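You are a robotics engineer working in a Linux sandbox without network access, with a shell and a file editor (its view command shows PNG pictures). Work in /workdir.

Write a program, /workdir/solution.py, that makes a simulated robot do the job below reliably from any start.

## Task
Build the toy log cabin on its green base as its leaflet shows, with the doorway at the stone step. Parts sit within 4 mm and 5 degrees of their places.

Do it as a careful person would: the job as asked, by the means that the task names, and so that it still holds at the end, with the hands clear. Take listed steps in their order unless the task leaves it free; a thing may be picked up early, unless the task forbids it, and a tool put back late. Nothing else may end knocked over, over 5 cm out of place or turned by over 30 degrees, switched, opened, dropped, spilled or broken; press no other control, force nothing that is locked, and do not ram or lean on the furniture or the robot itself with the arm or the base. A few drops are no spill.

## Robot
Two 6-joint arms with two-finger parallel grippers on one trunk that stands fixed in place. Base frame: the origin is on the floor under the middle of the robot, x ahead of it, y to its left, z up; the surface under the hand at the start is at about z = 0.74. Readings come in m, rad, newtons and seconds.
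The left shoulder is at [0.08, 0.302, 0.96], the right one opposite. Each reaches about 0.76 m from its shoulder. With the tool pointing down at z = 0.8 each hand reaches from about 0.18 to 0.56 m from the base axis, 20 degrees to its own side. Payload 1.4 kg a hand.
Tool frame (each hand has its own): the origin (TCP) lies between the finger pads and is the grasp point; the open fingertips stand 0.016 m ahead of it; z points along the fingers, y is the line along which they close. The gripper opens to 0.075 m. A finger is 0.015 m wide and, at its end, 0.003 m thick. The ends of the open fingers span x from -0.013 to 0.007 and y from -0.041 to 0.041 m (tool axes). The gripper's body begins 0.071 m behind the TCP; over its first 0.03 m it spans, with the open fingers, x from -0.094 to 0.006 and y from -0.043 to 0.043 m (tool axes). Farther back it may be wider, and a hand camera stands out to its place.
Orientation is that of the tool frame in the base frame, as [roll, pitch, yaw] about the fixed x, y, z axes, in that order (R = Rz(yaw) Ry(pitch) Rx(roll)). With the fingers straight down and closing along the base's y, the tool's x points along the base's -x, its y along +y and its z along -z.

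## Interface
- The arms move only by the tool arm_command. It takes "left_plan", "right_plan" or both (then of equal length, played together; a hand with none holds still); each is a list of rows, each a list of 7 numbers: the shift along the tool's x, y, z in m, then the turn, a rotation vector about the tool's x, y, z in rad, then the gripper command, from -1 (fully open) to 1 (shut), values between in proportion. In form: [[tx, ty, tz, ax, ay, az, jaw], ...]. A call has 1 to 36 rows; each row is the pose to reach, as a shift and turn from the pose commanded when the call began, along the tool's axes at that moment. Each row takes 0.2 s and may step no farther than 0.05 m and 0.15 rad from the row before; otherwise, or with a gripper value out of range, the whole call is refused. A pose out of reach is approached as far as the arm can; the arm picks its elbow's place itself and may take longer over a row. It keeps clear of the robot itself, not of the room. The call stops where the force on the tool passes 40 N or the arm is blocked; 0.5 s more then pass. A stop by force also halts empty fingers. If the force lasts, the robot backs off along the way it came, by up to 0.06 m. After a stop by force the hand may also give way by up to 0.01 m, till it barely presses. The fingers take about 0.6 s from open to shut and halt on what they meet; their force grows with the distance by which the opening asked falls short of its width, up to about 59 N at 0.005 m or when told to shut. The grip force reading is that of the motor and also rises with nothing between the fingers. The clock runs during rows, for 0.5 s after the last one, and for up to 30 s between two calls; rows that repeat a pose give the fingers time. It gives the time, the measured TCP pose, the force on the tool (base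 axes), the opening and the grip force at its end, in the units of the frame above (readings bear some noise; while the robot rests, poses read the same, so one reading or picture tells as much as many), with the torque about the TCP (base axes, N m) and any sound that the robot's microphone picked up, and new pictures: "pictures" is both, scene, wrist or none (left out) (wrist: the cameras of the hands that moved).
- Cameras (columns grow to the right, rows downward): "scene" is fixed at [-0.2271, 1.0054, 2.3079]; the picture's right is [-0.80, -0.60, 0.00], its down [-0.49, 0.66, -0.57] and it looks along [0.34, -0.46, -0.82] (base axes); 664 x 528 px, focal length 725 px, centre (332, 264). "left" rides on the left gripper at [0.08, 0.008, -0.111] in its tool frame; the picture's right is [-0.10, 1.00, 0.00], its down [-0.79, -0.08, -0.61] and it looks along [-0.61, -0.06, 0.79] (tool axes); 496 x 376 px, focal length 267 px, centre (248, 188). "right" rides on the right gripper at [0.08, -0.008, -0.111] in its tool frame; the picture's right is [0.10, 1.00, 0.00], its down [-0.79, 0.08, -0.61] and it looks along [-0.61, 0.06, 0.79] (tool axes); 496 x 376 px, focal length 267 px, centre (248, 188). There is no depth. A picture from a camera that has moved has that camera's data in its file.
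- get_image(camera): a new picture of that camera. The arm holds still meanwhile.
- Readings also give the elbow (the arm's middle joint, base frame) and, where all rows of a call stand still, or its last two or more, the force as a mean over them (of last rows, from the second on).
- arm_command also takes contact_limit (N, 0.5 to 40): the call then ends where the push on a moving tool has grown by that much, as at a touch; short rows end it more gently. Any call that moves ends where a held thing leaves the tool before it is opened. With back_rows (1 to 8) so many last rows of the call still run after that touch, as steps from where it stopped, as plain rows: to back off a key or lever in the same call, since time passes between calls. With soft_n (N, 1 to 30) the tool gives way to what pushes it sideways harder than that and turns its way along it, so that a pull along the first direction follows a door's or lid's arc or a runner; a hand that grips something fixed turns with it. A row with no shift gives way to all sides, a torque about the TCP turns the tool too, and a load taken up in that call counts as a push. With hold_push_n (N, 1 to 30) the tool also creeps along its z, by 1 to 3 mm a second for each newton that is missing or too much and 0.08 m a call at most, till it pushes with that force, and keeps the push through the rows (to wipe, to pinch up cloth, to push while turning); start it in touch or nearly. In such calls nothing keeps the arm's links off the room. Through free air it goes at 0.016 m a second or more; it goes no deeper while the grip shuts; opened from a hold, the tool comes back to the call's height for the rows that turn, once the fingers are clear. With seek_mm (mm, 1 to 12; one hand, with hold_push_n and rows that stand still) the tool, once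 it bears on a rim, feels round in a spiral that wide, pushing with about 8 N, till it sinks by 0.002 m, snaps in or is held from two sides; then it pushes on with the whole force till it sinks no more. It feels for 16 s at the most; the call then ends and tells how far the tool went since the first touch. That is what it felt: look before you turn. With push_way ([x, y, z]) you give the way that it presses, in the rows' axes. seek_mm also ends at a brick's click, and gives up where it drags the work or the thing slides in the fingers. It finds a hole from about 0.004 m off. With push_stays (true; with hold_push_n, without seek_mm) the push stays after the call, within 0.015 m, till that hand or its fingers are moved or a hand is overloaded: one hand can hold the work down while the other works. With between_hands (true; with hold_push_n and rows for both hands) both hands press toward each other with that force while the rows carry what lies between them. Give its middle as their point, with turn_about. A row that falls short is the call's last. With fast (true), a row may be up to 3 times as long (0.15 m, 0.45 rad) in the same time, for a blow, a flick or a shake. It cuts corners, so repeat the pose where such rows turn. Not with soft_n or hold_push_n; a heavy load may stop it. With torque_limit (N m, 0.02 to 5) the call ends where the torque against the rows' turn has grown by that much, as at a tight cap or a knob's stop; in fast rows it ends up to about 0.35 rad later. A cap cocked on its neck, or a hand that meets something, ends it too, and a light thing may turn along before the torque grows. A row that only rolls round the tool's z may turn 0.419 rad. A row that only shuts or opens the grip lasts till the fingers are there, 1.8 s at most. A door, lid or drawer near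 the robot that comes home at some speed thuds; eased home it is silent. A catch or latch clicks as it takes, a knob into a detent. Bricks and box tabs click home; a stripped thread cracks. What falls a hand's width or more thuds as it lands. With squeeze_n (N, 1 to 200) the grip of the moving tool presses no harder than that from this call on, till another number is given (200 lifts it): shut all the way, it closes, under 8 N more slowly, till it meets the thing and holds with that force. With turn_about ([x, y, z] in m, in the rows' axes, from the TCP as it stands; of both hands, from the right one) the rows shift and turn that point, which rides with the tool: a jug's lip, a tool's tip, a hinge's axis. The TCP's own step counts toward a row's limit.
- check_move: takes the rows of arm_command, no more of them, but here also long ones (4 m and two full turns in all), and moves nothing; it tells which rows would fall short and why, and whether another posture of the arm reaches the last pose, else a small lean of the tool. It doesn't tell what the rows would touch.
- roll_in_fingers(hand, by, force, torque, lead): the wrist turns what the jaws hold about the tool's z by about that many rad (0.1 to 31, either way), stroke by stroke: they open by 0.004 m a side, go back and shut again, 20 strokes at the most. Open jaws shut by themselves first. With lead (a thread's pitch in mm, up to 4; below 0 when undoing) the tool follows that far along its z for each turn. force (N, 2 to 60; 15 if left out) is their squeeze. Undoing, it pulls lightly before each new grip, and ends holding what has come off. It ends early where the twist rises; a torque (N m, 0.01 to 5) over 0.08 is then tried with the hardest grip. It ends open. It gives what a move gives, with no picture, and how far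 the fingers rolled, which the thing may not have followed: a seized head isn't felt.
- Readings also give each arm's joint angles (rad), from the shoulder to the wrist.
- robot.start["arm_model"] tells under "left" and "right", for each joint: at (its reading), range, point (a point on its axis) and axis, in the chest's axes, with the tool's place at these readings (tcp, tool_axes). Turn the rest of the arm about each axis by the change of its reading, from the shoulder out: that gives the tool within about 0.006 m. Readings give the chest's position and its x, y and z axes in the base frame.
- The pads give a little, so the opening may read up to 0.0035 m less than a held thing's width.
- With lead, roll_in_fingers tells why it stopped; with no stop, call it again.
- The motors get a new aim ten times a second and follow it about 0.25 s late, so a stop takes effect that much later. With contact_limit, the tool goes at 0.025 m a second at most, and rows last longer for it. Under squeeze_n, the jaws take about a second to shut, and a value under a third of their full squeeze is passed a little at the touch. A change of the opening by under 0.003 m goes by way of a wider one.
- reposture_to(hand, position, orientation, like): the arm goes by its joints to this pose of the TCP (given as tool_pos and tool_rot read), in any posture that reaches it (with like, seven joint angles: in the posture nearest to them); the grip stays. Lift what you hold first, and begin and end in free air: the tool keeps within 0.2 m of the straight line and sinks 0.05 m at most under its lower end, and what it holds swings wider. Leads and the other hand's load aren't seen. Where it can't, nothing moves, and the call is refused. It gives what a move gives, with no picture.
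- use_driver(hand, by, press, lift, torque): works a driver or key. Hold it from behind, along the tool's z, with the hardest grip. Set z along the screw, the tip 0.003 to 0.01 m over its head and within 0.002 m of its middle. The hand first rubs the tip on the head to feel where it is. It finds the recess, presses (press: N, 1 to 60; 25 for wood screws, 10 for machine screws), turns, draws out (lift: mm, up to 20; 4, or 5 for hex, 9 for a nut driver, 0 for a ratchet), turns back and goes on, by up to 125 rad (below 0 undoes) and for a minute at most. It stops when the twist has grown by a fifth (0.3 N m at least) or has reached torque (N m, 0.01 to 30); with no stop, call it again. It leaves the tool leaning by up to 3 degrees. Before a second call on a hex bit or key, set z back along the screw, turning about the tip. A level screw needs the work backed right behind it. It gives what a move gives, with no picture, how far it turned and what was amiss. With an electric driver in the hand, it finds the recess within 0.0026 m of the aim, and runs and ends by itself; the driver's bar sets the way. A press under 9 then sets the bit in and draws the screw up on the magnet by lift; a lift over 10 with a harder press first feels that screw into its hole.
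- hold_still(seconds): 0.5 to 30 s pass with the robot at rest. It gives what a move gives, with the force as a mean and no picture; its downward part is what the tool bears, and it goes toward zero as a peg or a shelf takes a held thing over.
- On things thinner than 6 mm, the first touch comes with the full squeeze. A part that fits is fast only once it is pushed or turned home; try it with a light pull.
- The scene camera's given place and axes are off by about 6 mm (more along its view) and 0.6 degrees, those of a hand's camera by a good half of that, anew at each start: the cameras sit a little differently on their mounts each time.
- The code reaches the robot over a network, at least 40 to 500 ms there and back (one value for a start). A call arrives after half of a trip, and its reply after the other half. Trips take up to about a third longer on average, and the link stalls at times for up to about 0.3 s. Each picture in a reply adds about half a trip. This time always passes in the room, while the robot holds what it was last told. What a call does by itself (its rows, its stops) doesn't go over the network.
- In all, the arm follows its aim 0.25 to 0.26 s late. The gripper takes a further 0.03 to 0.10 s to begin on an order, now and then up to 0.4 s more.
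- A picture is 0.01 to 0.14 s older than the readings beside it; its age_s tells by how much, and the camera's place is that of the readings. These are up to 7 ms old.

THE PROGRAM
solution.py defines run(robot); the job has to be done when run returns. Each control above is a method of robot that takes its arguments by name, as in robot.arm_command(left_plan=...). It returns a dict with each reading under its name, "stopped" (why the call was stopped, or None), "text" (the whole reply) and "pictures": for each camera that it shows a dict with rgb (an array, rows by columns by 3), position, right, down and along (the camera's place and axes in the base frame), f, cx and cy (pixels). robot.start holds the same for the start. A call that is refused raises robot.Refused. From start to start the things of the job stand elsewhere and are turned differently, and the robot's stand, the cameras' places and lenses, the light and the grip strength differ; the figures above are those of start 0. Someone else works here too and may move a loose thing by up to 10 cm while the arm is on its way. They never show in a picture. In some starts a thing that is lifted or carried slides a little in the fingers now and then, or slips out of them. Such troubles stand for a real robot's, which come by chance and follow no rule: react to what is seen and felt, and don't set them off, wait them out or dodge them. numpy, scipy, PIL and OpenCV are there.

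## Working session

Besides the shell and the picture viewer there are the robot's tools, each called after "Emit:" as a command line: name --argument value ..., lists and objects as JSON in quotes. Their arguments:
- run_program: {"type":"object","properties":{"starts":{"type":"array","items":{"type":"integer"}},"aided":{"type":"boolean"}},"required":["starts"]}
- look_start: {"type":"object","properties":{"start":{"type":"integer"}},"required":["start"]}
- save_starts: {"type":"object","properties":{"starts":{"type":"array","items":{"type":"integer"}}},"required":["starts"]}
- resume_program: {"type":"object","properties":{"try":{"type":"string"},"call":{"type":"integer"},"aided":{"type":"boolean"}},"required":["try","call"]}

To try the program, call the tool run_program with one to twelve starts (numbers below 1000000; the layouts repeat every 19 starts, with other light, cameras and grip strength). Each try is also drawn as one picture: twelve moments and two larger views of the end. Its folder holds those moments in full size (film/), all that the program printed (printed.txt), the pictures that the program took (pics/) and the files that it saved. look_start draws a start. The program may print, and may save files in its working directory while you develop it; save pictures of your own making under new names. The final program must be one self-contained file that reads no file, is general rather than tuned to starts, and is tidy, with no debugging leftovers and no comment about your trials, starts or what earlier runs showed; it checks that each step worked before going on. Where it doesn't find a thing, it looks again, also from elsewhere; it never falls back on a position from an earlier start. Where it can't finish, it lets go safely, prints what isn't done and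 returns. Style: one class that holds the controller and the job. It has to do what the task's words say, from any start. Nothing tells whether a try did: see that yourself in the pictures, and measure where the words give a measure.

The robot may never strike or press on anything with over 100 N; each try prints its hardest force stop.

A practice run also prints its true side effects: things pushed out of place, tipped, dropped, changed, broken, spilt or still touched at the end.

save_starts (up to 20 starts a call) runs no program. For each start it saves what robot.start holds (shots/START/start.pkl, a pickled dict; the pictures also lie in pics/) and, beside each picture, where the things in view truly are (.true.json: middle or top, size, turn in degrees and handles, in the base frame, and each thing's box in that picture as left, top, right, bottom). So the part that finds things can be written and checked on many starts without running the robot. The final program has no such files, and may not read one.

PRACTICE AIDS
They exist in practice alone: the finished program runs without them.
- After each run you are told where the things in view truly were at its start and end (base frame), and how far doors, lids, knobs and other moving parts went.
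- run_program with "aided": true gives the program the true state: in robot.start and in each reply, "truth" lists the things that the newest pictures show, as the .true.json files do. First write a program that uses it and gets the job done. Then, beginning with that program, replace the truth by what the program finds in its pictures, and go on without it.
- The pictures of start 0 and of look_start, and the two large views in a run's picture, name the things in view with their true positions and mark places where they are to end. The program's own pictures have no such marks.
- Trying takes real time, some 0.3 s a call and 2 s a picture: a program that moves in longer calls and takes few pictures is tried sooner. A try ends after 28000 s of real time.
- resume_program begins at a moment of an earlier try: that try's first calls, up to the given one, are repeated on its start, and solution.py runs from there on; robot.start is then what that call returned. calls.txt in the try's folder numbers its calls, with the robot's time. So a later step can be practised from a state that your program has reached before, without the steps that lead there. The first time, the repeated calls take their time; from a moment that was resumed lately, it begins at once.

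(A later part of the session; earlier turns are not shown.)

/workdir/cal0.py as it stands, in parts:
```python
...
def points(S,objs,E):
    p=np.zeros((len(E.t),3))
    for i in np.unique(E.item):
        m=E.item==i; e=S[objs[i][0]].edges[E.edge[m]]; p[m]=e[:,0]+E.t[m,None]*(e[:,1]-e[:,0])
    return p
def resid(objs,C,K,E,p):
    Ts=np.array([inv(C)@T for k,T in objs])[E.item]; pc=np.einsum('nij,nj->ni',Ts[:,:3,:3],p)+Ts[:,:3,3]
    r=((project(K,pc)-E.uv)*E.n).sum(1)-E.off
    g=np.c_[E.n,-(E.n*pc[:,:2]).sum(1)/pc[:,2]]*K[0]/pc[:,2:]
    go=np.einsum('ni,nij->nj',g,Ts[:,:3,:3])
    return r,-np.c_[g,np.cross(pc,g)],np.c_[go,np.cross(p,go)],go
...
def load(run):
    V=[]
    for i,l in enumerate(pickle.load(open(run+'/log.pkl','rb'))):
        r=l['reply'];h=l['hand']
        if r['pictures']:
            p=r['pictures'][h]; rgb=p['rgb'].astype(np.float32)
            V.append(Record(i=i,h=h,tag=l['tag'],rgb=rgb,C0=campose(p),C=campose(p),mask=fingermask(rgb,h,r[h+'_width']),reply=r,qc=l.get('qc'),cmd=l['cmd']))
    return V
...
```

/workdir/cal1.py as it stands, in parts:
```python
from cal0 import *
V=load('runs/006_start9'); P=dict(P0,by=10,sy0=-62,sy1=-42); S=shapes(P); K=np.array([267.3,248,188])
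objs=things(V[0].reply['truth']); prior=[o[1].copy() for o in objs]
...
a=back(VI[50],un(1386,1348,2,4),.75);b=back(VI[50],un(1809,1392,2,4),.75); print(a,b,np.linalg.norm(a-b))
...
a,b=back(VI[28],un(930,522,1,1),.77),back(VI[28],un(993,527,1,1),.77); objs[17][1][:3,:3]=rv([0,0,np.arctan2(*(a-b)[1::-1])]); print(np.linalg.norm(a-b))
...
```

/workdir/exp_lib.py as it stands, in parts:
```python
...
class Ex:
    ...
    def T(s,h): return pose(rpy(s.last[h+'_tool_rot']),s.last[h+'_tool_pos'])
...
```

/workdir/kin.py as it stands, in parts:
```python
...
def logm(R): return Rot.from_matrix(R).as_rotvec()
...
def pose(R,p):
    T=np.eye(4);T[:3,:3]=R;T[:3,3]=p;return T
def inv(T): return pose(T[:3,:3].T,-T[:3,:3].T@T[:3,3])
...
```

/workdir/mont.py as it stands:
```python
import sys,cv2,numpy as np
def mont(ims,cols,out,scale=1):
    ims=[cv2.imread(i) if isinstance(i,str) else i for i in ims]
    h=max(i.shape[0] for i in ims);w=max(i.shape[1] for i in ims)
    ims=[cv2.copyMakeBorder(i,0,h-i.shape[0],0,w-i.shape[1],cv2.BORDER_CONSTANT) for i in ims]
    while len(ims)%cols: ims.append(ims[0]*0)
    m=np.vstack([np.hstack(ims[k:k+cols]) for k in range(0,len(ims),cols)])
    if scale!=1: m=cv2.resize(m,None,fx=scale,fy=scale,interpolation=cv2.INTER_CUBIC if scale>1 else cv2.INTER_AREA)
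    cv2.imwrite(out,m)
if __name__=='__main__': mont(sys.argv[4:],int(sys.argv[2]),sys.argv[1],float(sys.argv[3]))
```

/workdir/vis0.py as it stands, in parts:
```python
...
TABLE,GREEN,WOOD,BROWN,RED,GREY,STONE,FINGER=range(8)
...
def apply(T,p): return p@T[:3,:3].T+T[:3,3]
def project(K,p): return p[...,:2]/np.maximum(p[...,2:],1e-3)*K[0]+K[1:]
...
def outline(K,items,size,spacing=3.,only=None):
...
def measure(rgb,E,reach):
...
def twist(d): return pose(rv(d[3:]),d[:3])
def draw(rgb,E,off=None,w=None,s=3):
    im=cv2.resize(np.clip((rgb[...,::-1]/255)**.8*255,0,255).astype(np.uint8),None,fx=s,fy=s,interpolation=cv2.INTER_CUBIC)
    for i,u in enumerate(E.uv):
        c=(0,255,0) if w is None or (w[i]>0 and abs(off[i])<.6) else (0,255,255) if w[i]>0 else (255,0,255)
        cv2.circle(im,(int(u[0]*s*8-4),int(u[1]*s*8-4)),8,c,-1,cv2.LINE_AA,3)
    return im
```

View /workdir/v/a.png

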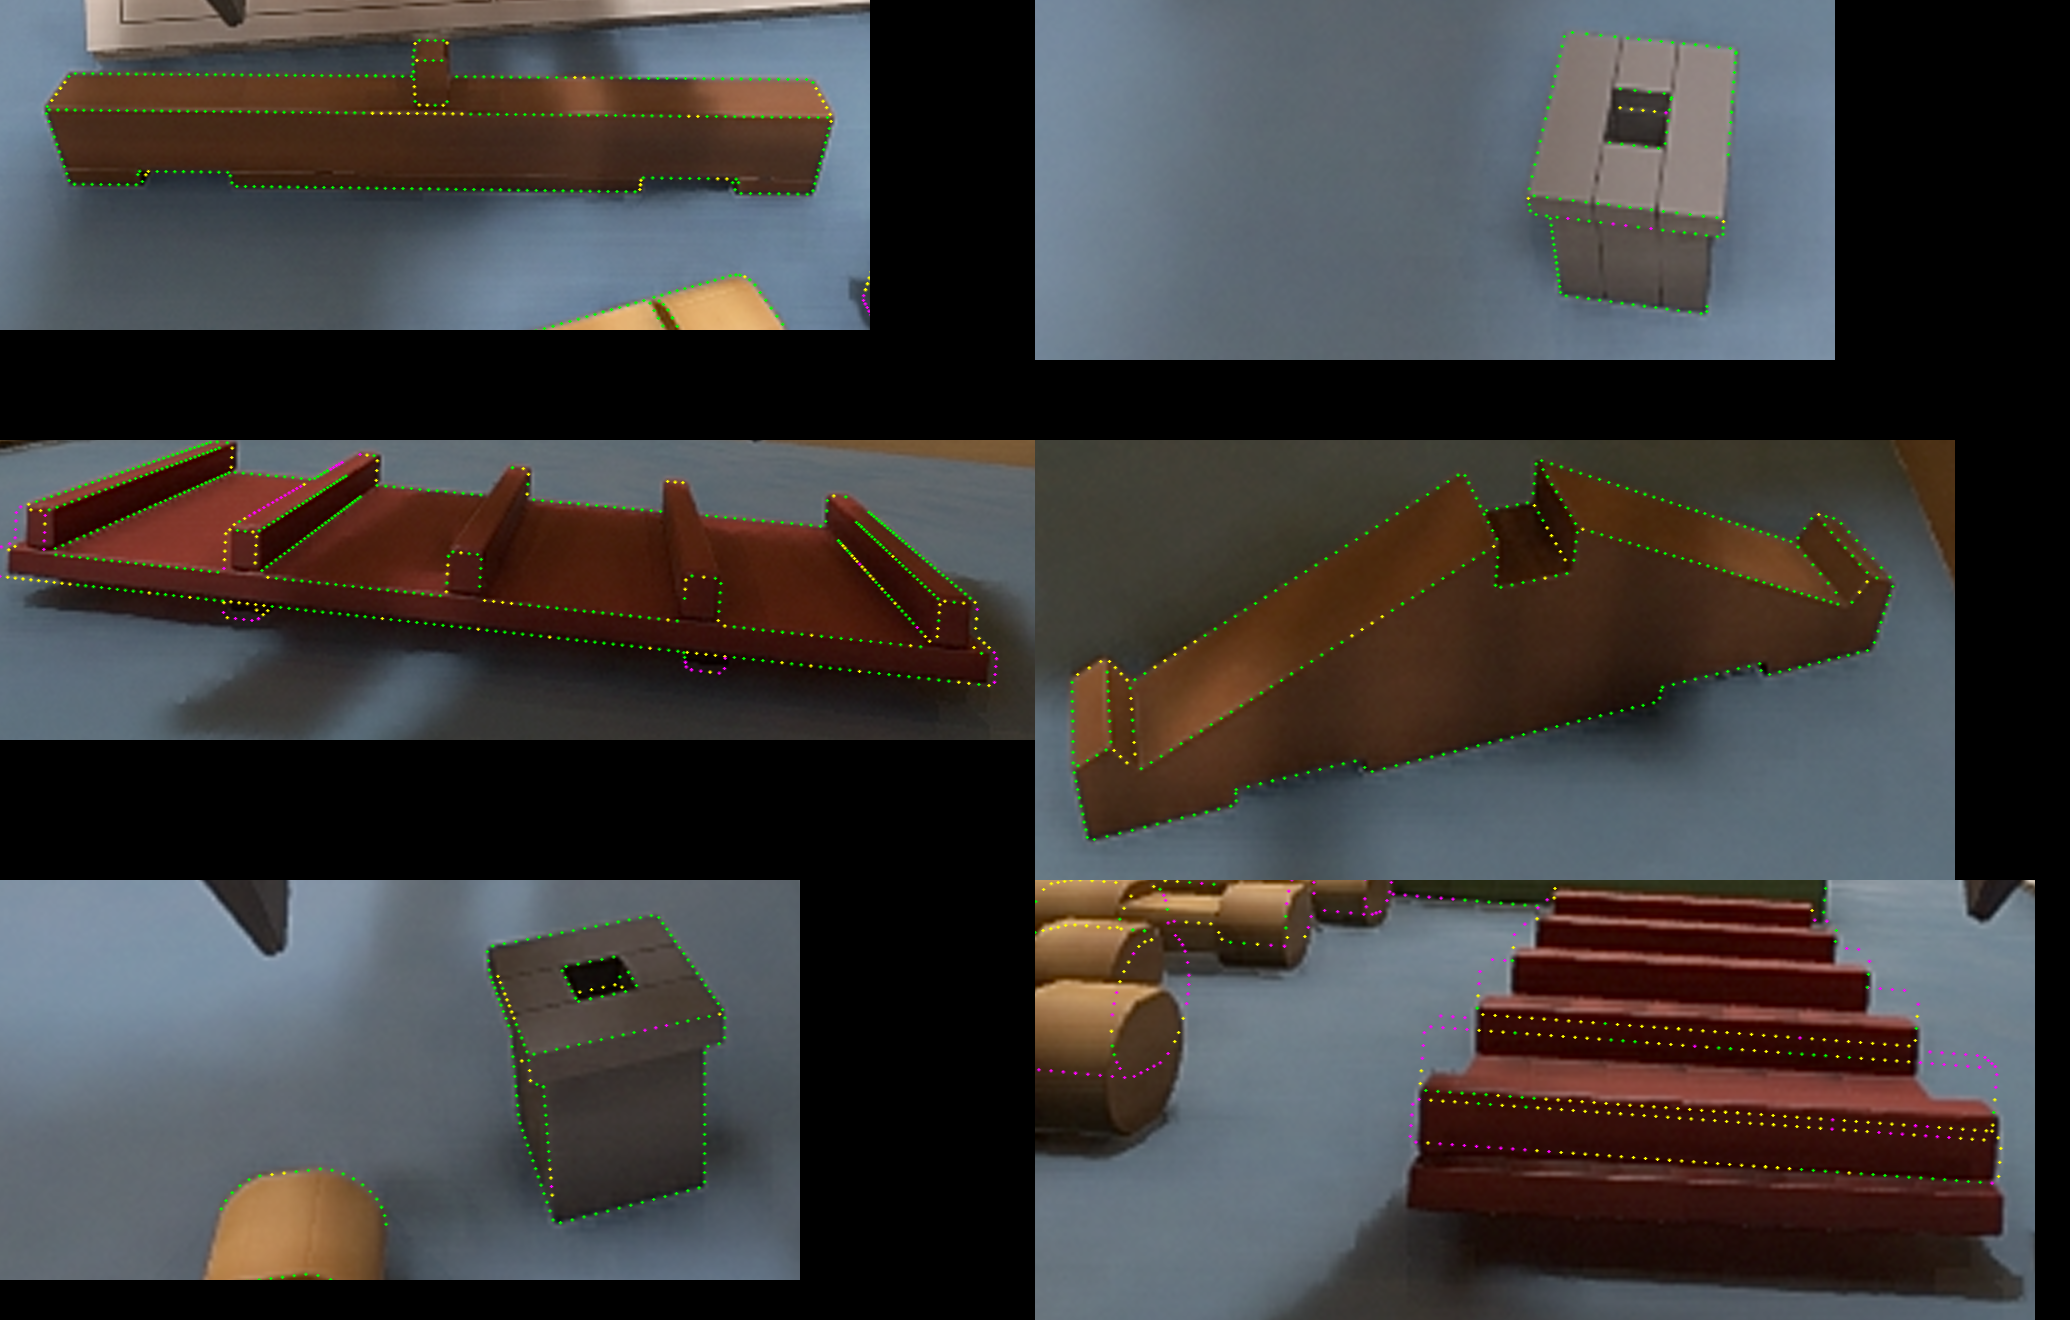

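```bash
cd /workdir
python3 - <<'EOF'
from cal0 import *
V={v.i:v for v in load('runs/006_start9')}
ims=[]
for i in (1,3,5,34,36,38):
    im=V[i].rgb[140:340,50:450,::-1]; im=np.clip((im/140)**.8*255,0,255).astype(np.uint8)
    im=cv2.resize(im,None,fx=2.5,fy=2.5,interpolation=cv2.INTER_CUBIC)
    for x in range(50,450,50): cv2.putText(im,str(x),(int((x-50)*2.5),12),0,.4,(0,0,255)); cv2.line(im,(int((x-50)*2.5),0),(int((x-50)*2.5),6),(0,0,255))
    ims.append(im); print(V[i].reply[V[i].h+'_width'])
mont([ims[k] for k in (0,3,1,4,2,5)],2,'v/a.png')
EOF
```

```text
0.0751
0.0381
0.0002
0.0748
0.0382
0.0001
```

View /workdir/v/a.png

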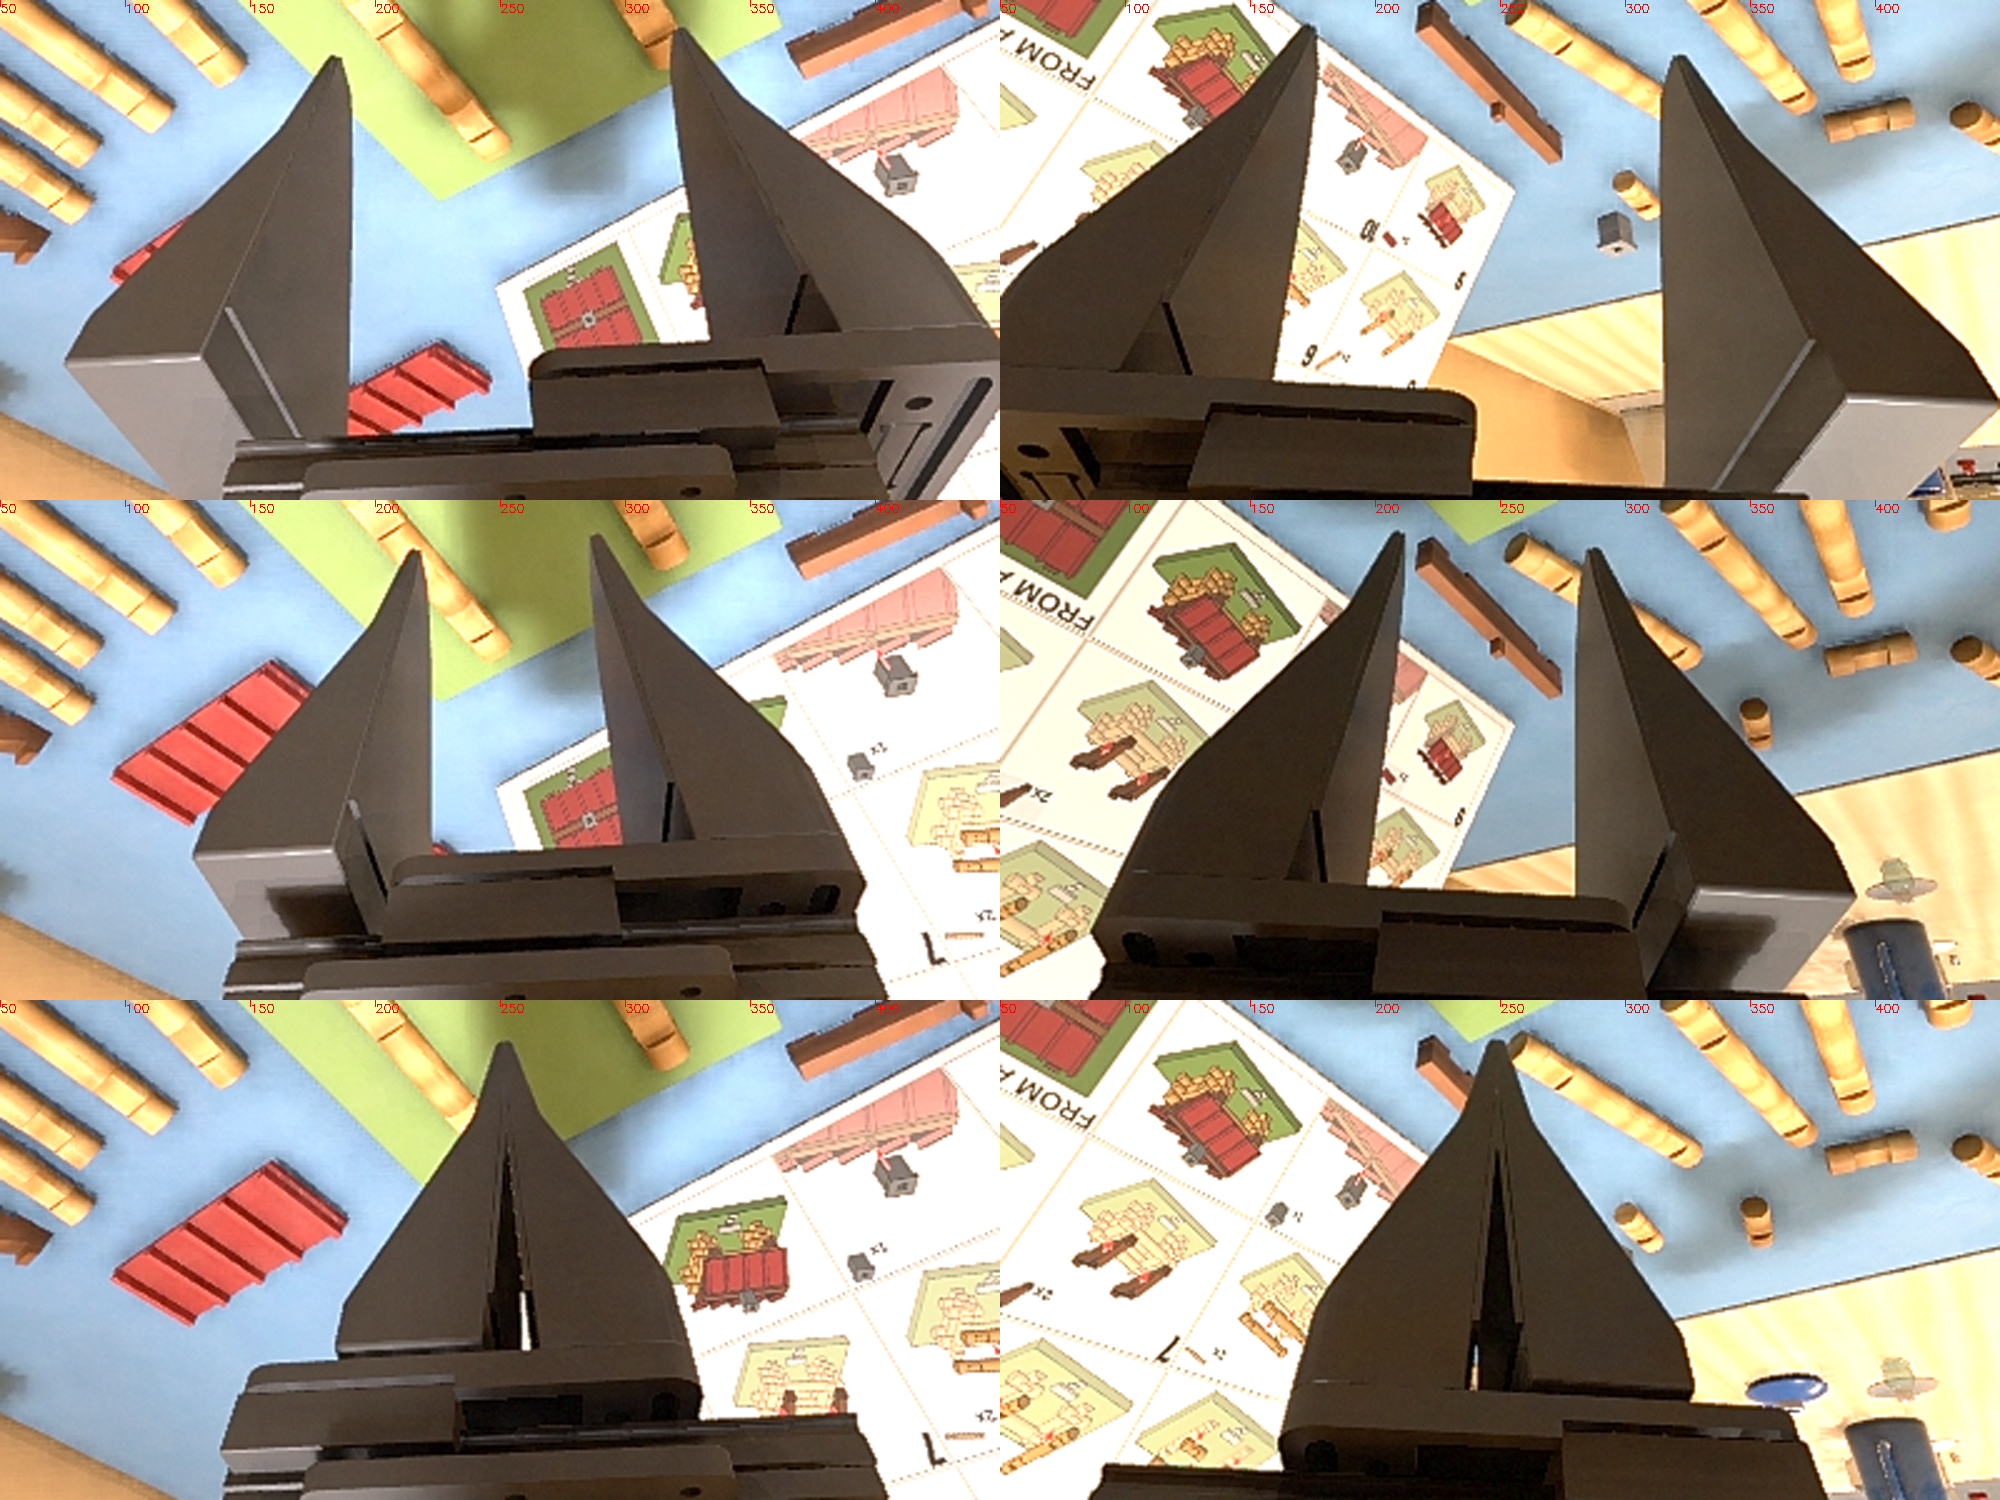

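```bash
cd /workdir; cat > cal2.py <<'EOF'
from cal0 import *
from scipy.optimize import least_squares
K=np.array([267.3,248,188])
def mount(h):
    s=1 if h=='left' else -1
    R=np.array([[-.0977*s,.9952,0],[-.7865,-.0772*s,-.6128],[-.6098,-.0599*s,.7903]]).T
    return pose(Rot.from_matrix(R).as_matrix(),[.0804,.0077*s,-.1103])
def loft(a,b,s,gap):
    c=np.array([[[x,s*(y+gap),r[0]] for x,y in((r[1],r[3]),(r[2],r[3]),(r[2],r[4]),(r[1],r[4]))] for r in(a,b)])/1000
    low,high=c; side=np.cross(np.roll(low,-1,0)-low,high-low); side/=np.linalg.norm(side,axis=1)[:,None]
    side*=np.sign(((low-c.mean((0,1)))*side).sum(1))[:,None]; cap=np.tile([0,0,np.sign(b[0]-a[0])],(4,1))
    normals=np.vstack([side,-cap[:1],cap[:1]]); on=np.vstack([low,low[:1],high[:1]])
    edges=np.stack([np.vstack([low,low,high]),np.vstack([high,np.roll(low,-1,0),np.roll(high,-1,0)]),np.vstack([side]*3),np.vstack([np.roll(side,1,0),-cap,cap])],1)
    return Record(corners=c.reshape(-1,3),normals=normals,offsets=(normals*on).sum(1),edges=edges,colour=FINGER)
def hand(F,w):
    v=[loft(a,b,s,w*500) for s in(-1,1) for a,b in zip(F,F[1:])]
    return Record(pieces=v,edges=np.vstack([p.edges for p in v]),corners=np.vstack([p.corners for p in v]))
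if __name__=='__main__':
    M=inv(mount('left'))
    for name,obs in dict(tip=[(335,57),(680,28),(415,549),(596,534)],kink=[(280,131),(745,100),(368,631),(645,602)],corner=[(88,318),(930,240),(208,815),(795,762)],step=[(226,308),(803,274),(351,799),(672,782)],back=[(350,110),(672,60),(429,600),(590,570)]).items():
        uv=np.array([(50+x/2.5,140+(y%500)/2.5) for x,y in obs])
        f=lambda p:(project(K,apply(M,np.array([[p[0],s*(p[1]+w)+p[3],p[2]] for w in(37.55,19.05) for s in(-1,1)])/1000))-uv).ravel()
        r=least_squares(f,[0,0,0,0]); print(name,r.x,np.abs(r.fun).max())
    # back inner edge: rays onto plane y=1.5 from inner face
    for u,s in [((189.6,314.8),-1),((190,250),-1),((334,274.8),1),((326,220),1)]:
        C=mount('left'); d=C[:3,:3]@np.r_[(np.array(u)-K[1:])/K[0],1]
        print(u,[(C[:3,3]+d*(s*(.03755+y)-C[1,3])/d[1])*1000 for y in(0,.002)])
EOF
python3 cal2.py
```

```text
tip [ 2.34  1.37 19.15  2.25] 0.2922160639062099
kink [ 0.46  8.39 -5.79  2.07] 1.6299732401110703
corner [  2.87  23.62 -48.51  -0.15] 6.662746281727522
step [  2.02   4.17 -49.24   1.9 ] 0.7583167874560104
back [-6.66 -0.45 15.16  2.31] 4.85224220875034
(189.6, 314.8) [array([-58.19, -37.55, -38.29]), array([-64.32, -39.55, -35.11])]
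(190, 250) [array([-38.38, -37.55, -10.45]), array([-43.63, -39.55,  -6.04])]
(334, 274.8) [array([-33.38,  37.55, -35.27]), array([-41.  ,  39.55, -30.24])]
(326, 220) [array([-18.41,  37.55, -13.59]), array([-25.03,  39.55,  -7.11])]
```

```bash
cd /workdir; cat > cal3.py <<'EOF'
from cal2 import *
F=np.array([[16,2.3,-3.5,0,2.5],[10,2,-9,0,4],[-8,.5,-25,1,8.5],[-30,1,-40,2.5,18],[-50,2,-55,4,27]],float); F0=F.copy()
G=[]
for i in range(19):
    s=pickle.load(open(f'shots/{i}/start.pkl','rb'))
    for h in('left','right'): G.append(Record(h=h,C=mount(h),views=[(s['pictures'][h]['rgb'].astype(np.float32),s[h+'_width'])]))
for run,idx in [('runs/006_start9',(1,2,3,4,5,10,25,28)),('runs/006_start9',(34,35,36,37,38,45,49))]:
    V=[v for v in load(run) if v.i in idx]; G.append(Record(h=V[0].h,C=mount(V[0].h),views=[(v.rgb,v.reply[v.h+'_width']) for v in V]))
free=[(r,c) for r in range(5) for c in range(5) if (r,c) not in[(0,0),(0,3),(1,3),(3,0),(4,0)]]
def obs(g,rgb,w,reach):
    E=outline(K,[(hand(F,w),inv(g.C))],(496,376),2); E.off,E.w=measure(rgb,E,reach); E.w=E.w*(E.before!=E.after)*(E.uv[:,1]<255); return E
for reach in (16,12,8,5,4,3,3,2,2):
    n=6*len(G)+len(free); H=np.zeros((n,n)); b=np.zeros(n); rs=[]
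    for i,g in enumerate(G):
        for rgb,w in g.views:
            E=obs(g,rgb,w,reach); S={'h':hand(F,w)}; o=[('h',np.eye(4))]; p=points(S,o,E); r,Jc,_,go=resid(o,g.C,K,E,p); wt=E.w/(1+(r/reach*3)**2)**2; rs.append(r[wt>0]); g.E=E
            Jm=np.zeros((len(r),n)); Jm[:,6*i:6*i+6]=Jc
            if reach<10:
              for a,k in enumerate(free):
                F2=F.copy();F2[k]+=.01; Jm[:,6*len(G)+a]=((points({'h':hand(F2,w)},o,E)-p)*go).sum(1)/.01
            H+=Jm.T@(Jm*wt[:,None]); b-=Jm.T@(wt*r)
        D=inv(g.C)@mount(g.h); W=np.array([1/.003**2]*3+[1/.005**2]*3); k=6*i+np.arange(6); H[k,k]+=W; b[k]+=W*np.r_[D[:3,3],logm(D[:3,:3])]
    for a,k in enumerate(free): H[6*len(G)+a,6*len(G)+a]+=.2; b[6*len(G)+a]+=.2*(F0[k]-F[k])
    d=np.linalg.solve(H,b)
    for i,g in enumerate(G): g.C=g.C@twist(d[6*i:6*i+6])
    for a,k in enumerate(free): F[k]+=d[6*len(G)+a]
    print(np.median(np.abs(np.concatenate(rs))))
print(F)
D=np.array([np.r_[(inv(mount(g.h))@g.C)[:3,3]*1000,np.degrees(logm((inv(mount(g.h))@g.C)[:3,:3]))] for g in G]); print(D[18:20],D[-2:],D.mean(0),D.std(0),np.abs(D).max(0))
pickle.dump((F,G[-2].C,G[-1].C),open('f.pkl','wb'))
mont([draw(g.views[-1][0],g.E,g.E.off,g.E.w,3)[400:800,250:1250] for g in (G[4],G[5],G[12],G[-1])],2,'v/a.png')
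EOF
python3 cal3.py
```

```text
3.615508774636022
1.6647060115732515
1.1212590459088632
0.2982216697125633
0.17561213503986095
0.14506000048066187
0.13145680467835355
0.12410434377435864
0.12051516802101184
[[ 16.     5.17  -5.08   0.     2.63]
 [ 11.9    5.55 -10.39   0.     3.16]
 [-10.56   5.18 -29.16   0.57   7.46]
 [-30.     5.58 -43.31   1.4   15.17]
 [-50.     4.93 -55.     1.89  24.26]]
[[-2.04 -0.01 -4.43  0.03 -0.1  -0.12]
 [-0.29 -1.22  6.54 -0.14 -0.01  0.03]] [[-2.41 -0.05 -4.03  0.04  0.03 -0.2 ]
 [ 0.42 -1.44  6.51 -0.2  -0.25  0.17]] [-0.02  0.12  0.43 -0.01 -0.    0.02] [1.68 2.   4.39 0.14 0.1  0.19] [4.44 4.78 9.65 0.29 0.28 0.45]
```

View /workdir/v/a.png

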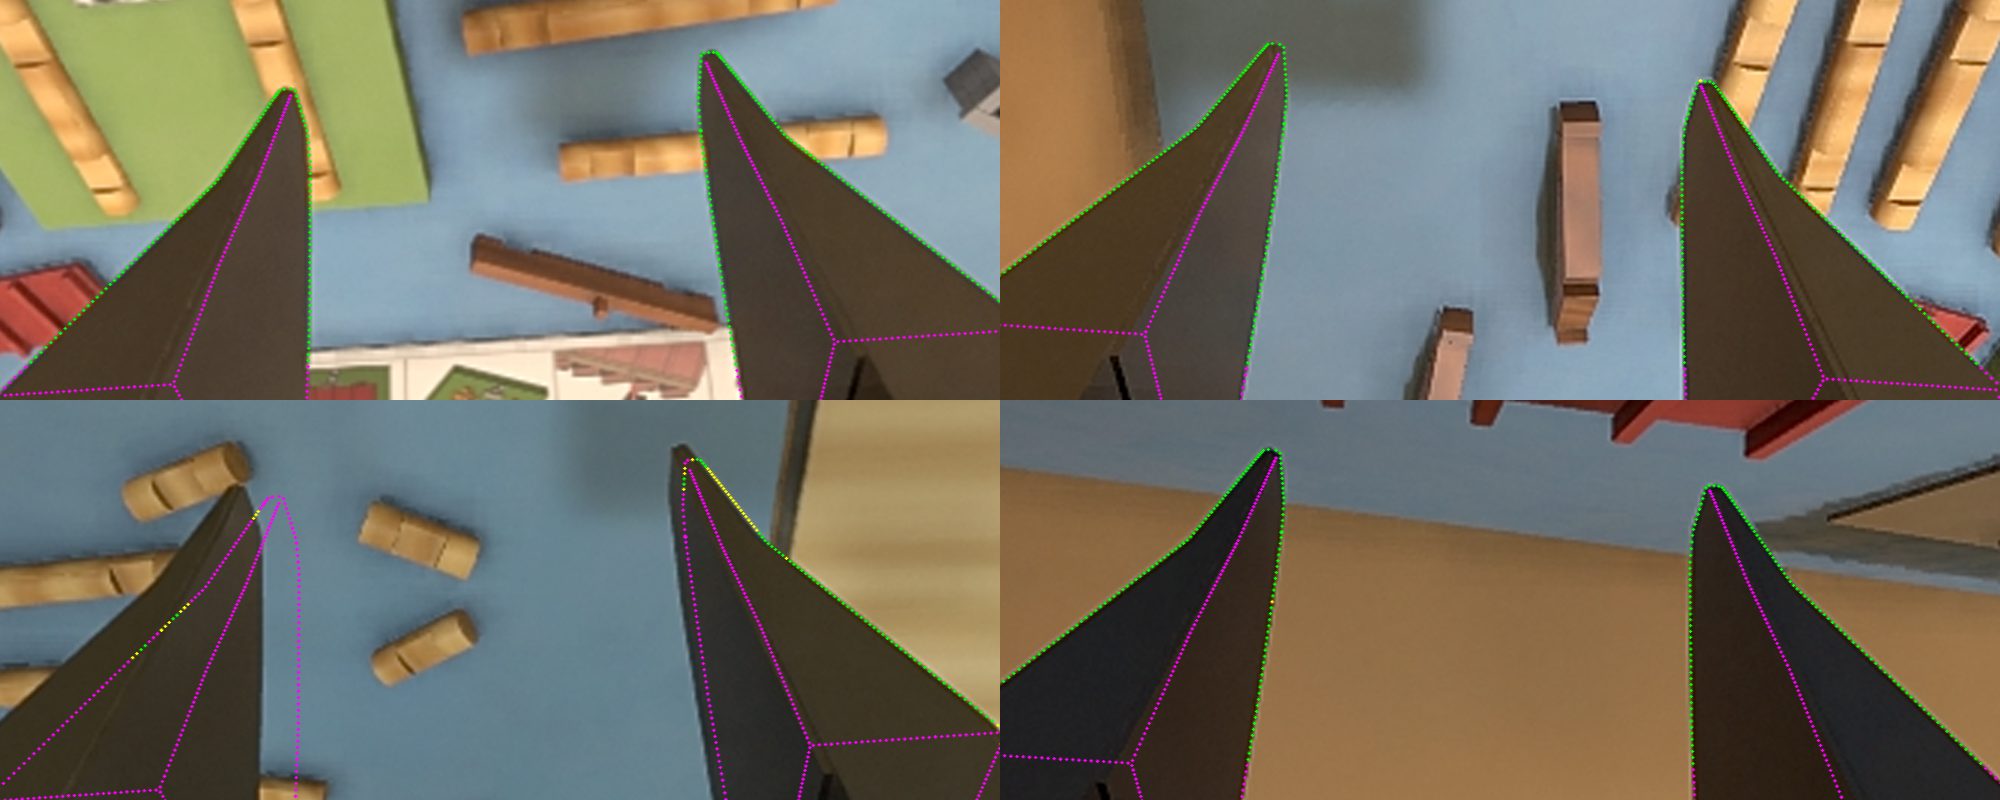

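```bash
cd /workdir && ls && cat kin.py exp_lib.py
```

```text
b9.pkl
c9.pkl
cal0.py
cal1.py
cal2.py
cal3.py
e1.py
e2.py
e3.py
exp_lib.py
f.pkl
kin.py
mont.py
pics
runs
shots
solution.py
start0
v
vis0.py
import numpy as np
from scipy.spatial.transform import Rotation as Rot
def rv(v): return Rot.from_rotvec(v).as_matrix()
def logm(R): return Rot.from_matrix(R).as_rotvec()
def rpy(a): return Rot.from_euler('xyz',a).as_matrix()
def pose(R,p):
    T=np.eye(4);T[:3,:3]=R;T[:3,3]=p;return T
def inv(T): return pose(T[:3,:3].T,-T[:3,:3].T@T[:3,3])
J=[0,1,3,4,5,6]
class Arm:
    def __init__(s,start,hand):
        m=start['arm_model'][hand]
        c=np.array(start['chest position']);A=np.array(start['chest axes']).T
        s.at=np.array(m['at'])[J];s.lim=np.array(m['range'])[J]
        s.pt=np.array(m['point'])[J]@A.T+c
        s.ax=np.array(m['axis'])[J]@A.T; s.ax/=np.linalg.norm(s.ax,axis=1)[:,None]
        R=A@np.array(m['tool_axes']).T
        s.T0=pose(Rot.from_matrix(R).as_matrix(),A@np.array(m['tcp'])+c)
    def fk(s,q,jac=False):
        T=np.eye(4);P=[];X=[]
        for i in range(6):
            P.append(T[:3,:3]@s.pt[i]+T[:3,3]);X.append(T[:3,:3]@s.ax[i])
            R=rv(s.ax[i]*(q[i]-s.at[i]));T=T@pose(R,s.pt[i]-R@s.pt[i])
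        T=T@s.T0
        if not jac:return T
        P=np.array(P);X=np.array(X)
        return T,np.vstack([np.cross(X,T[:3,3]-P).T,X.T]),P
    def ik(s,G,q):
        q=np.array(q,float)
        for it in range(80):
            T,Jm,_=s.fk(q,True)
            e=np.r_[G[:3,3]-T[:3,3],logm(G[:3,:3]@T[:3,:3].T)]
            if np.abs(e).max()<1e-5:break
            d=np.linalg.solve(Jm.T@Jm+1e-4*np.eye(6),Jm.T@e)
            q=np.clip(q+d/max(1,np.abs(d).max()/.3),s.lim[:,0],s.lim[:,1])
        return q,np.linalg.norm(e[:3]),np.linalg.norm(e[3:])
import pickle, os
class Ex:
    def __init__(s,robot):
        s.r=robot; s.last=robot.start; s.n=0
        s.arm={h:Arm(robot.start,h) for h in ('left','right')} if 'arm_model' in robot.start else None
        [a.lim.__iadd__([.03,-.03]) for a in s.arm.values()]
        s.jaw={'left':-1,'right':-1}; s.log=[]
        s.cmd={h:s.T(h) for h in s.jaw}
    def T(s,h): return pose(rpy(s.last[h+'_tool_rot']),s.last[h+'_tool_pos'])
    def q(s,h): return np.array(s.last[h+'_joint angles'])[J]
    def go(s,h,G,pic=None,step=.04,hold=0,tag='',**kw):
        a=s.arm[h]; q0,_,_=a.ik(s.cmd[h],s.q(h)); q1,e1,e2=a.ik(G,q0)
        if e1>.001: print('unreachable',e1,e2,q1)
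        G=a.fk(q1); n=1
        while True:
            Ts=[a.fk(q0+(q1-q0)*k/n) for k in range(n+1)]
            if all(np.linalg.norm((inv(x)@y)[:3,3])<step and np.linalg.norm(logm((inv(x)@y)[:3,:3]))<.14 for x,y in zip(Ts,Ts[1:])): break
            n+=1
        Ds=[inv(s.cmd[h])@T for T in Ts[1:]]
        rows=[[*map(float,D[:3,3]),*map(float,logm(D[:3,:3])),s.jaw[h]] for D in Ds]
        rows+= [rows[-1]]*hold
        if pic: kw['pictures']=pic
        s.last=r=s.r.arm_command(**{h+'_plan':rows},**kw)
        s.cmd[h]=G
        M=s.T(h)
        print(tag,h,'t %.1f'%r['clock'],'err mm',((M[:3,3]-G[:3,3])*1000).round(1),'deg',np.degrees(logm(M[:3,:3]@G[:3,:3].T)).round(2),'F',r[h+'_contact_force'],'w',r[h+'_width'],r['stopped'])
        s.log.append(dict(tag=tag,hand=h,cmd=G,qc=q1,reply=dict(r)))
        return r
    def save(s): pickle.dump(s.log,open('log.pkl','wb'))
DOWN=np.diag([-1.,1,-1])
def tool(p,yaw=0,pitch=0,roll=0):
    return pose(rv([0,0,np.radians(yaw)])@rv([np.radians(roll),0,0])@rv([0,-np.radians(pitch),0])@DOWN,p)
def look(h,target,dist,yaw,pitch,roll=0,row=110):
    # tool pose for which the target shows at the given row of the hand camera
    T=tool([0,0,0],yaw,pitch,roll); sg=1 if h=='left' else -1
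    c=np.array([.08,.008*sg,-.111]); al=np.array([-.61,-.06*sg,.79]); dn=np.array([-.79,-.08*sg,-.61])
    d=al+dn*(row-188)/267; d/=np.linalg.norm(d)
    T[:3,3]=np.array(target)-T[:3,:3]@(c+d*dist)
    return T
def goq(e,h,qs,tag='',quiet=True,**kw):
    rows=[]
    for q in qs:
        D=inv(e.cmd[h])@e.arm[h].fk(q)
        rows.append([*map(float,D[:3,3]),*map(float,logm(D[:3,:3])),e.jaw[h]])
    e.last=r=e.r.arm_command(**{h+'_plan':rows},**kw)
    e.cmd[h]=e.arm[h].fk(qs[-1])
    e.log.append(dict(tag=tag,hand=h,cmd=e.cmd[h],qc=np.array(qs[-1]),reply=dict(r)))
    return r
```

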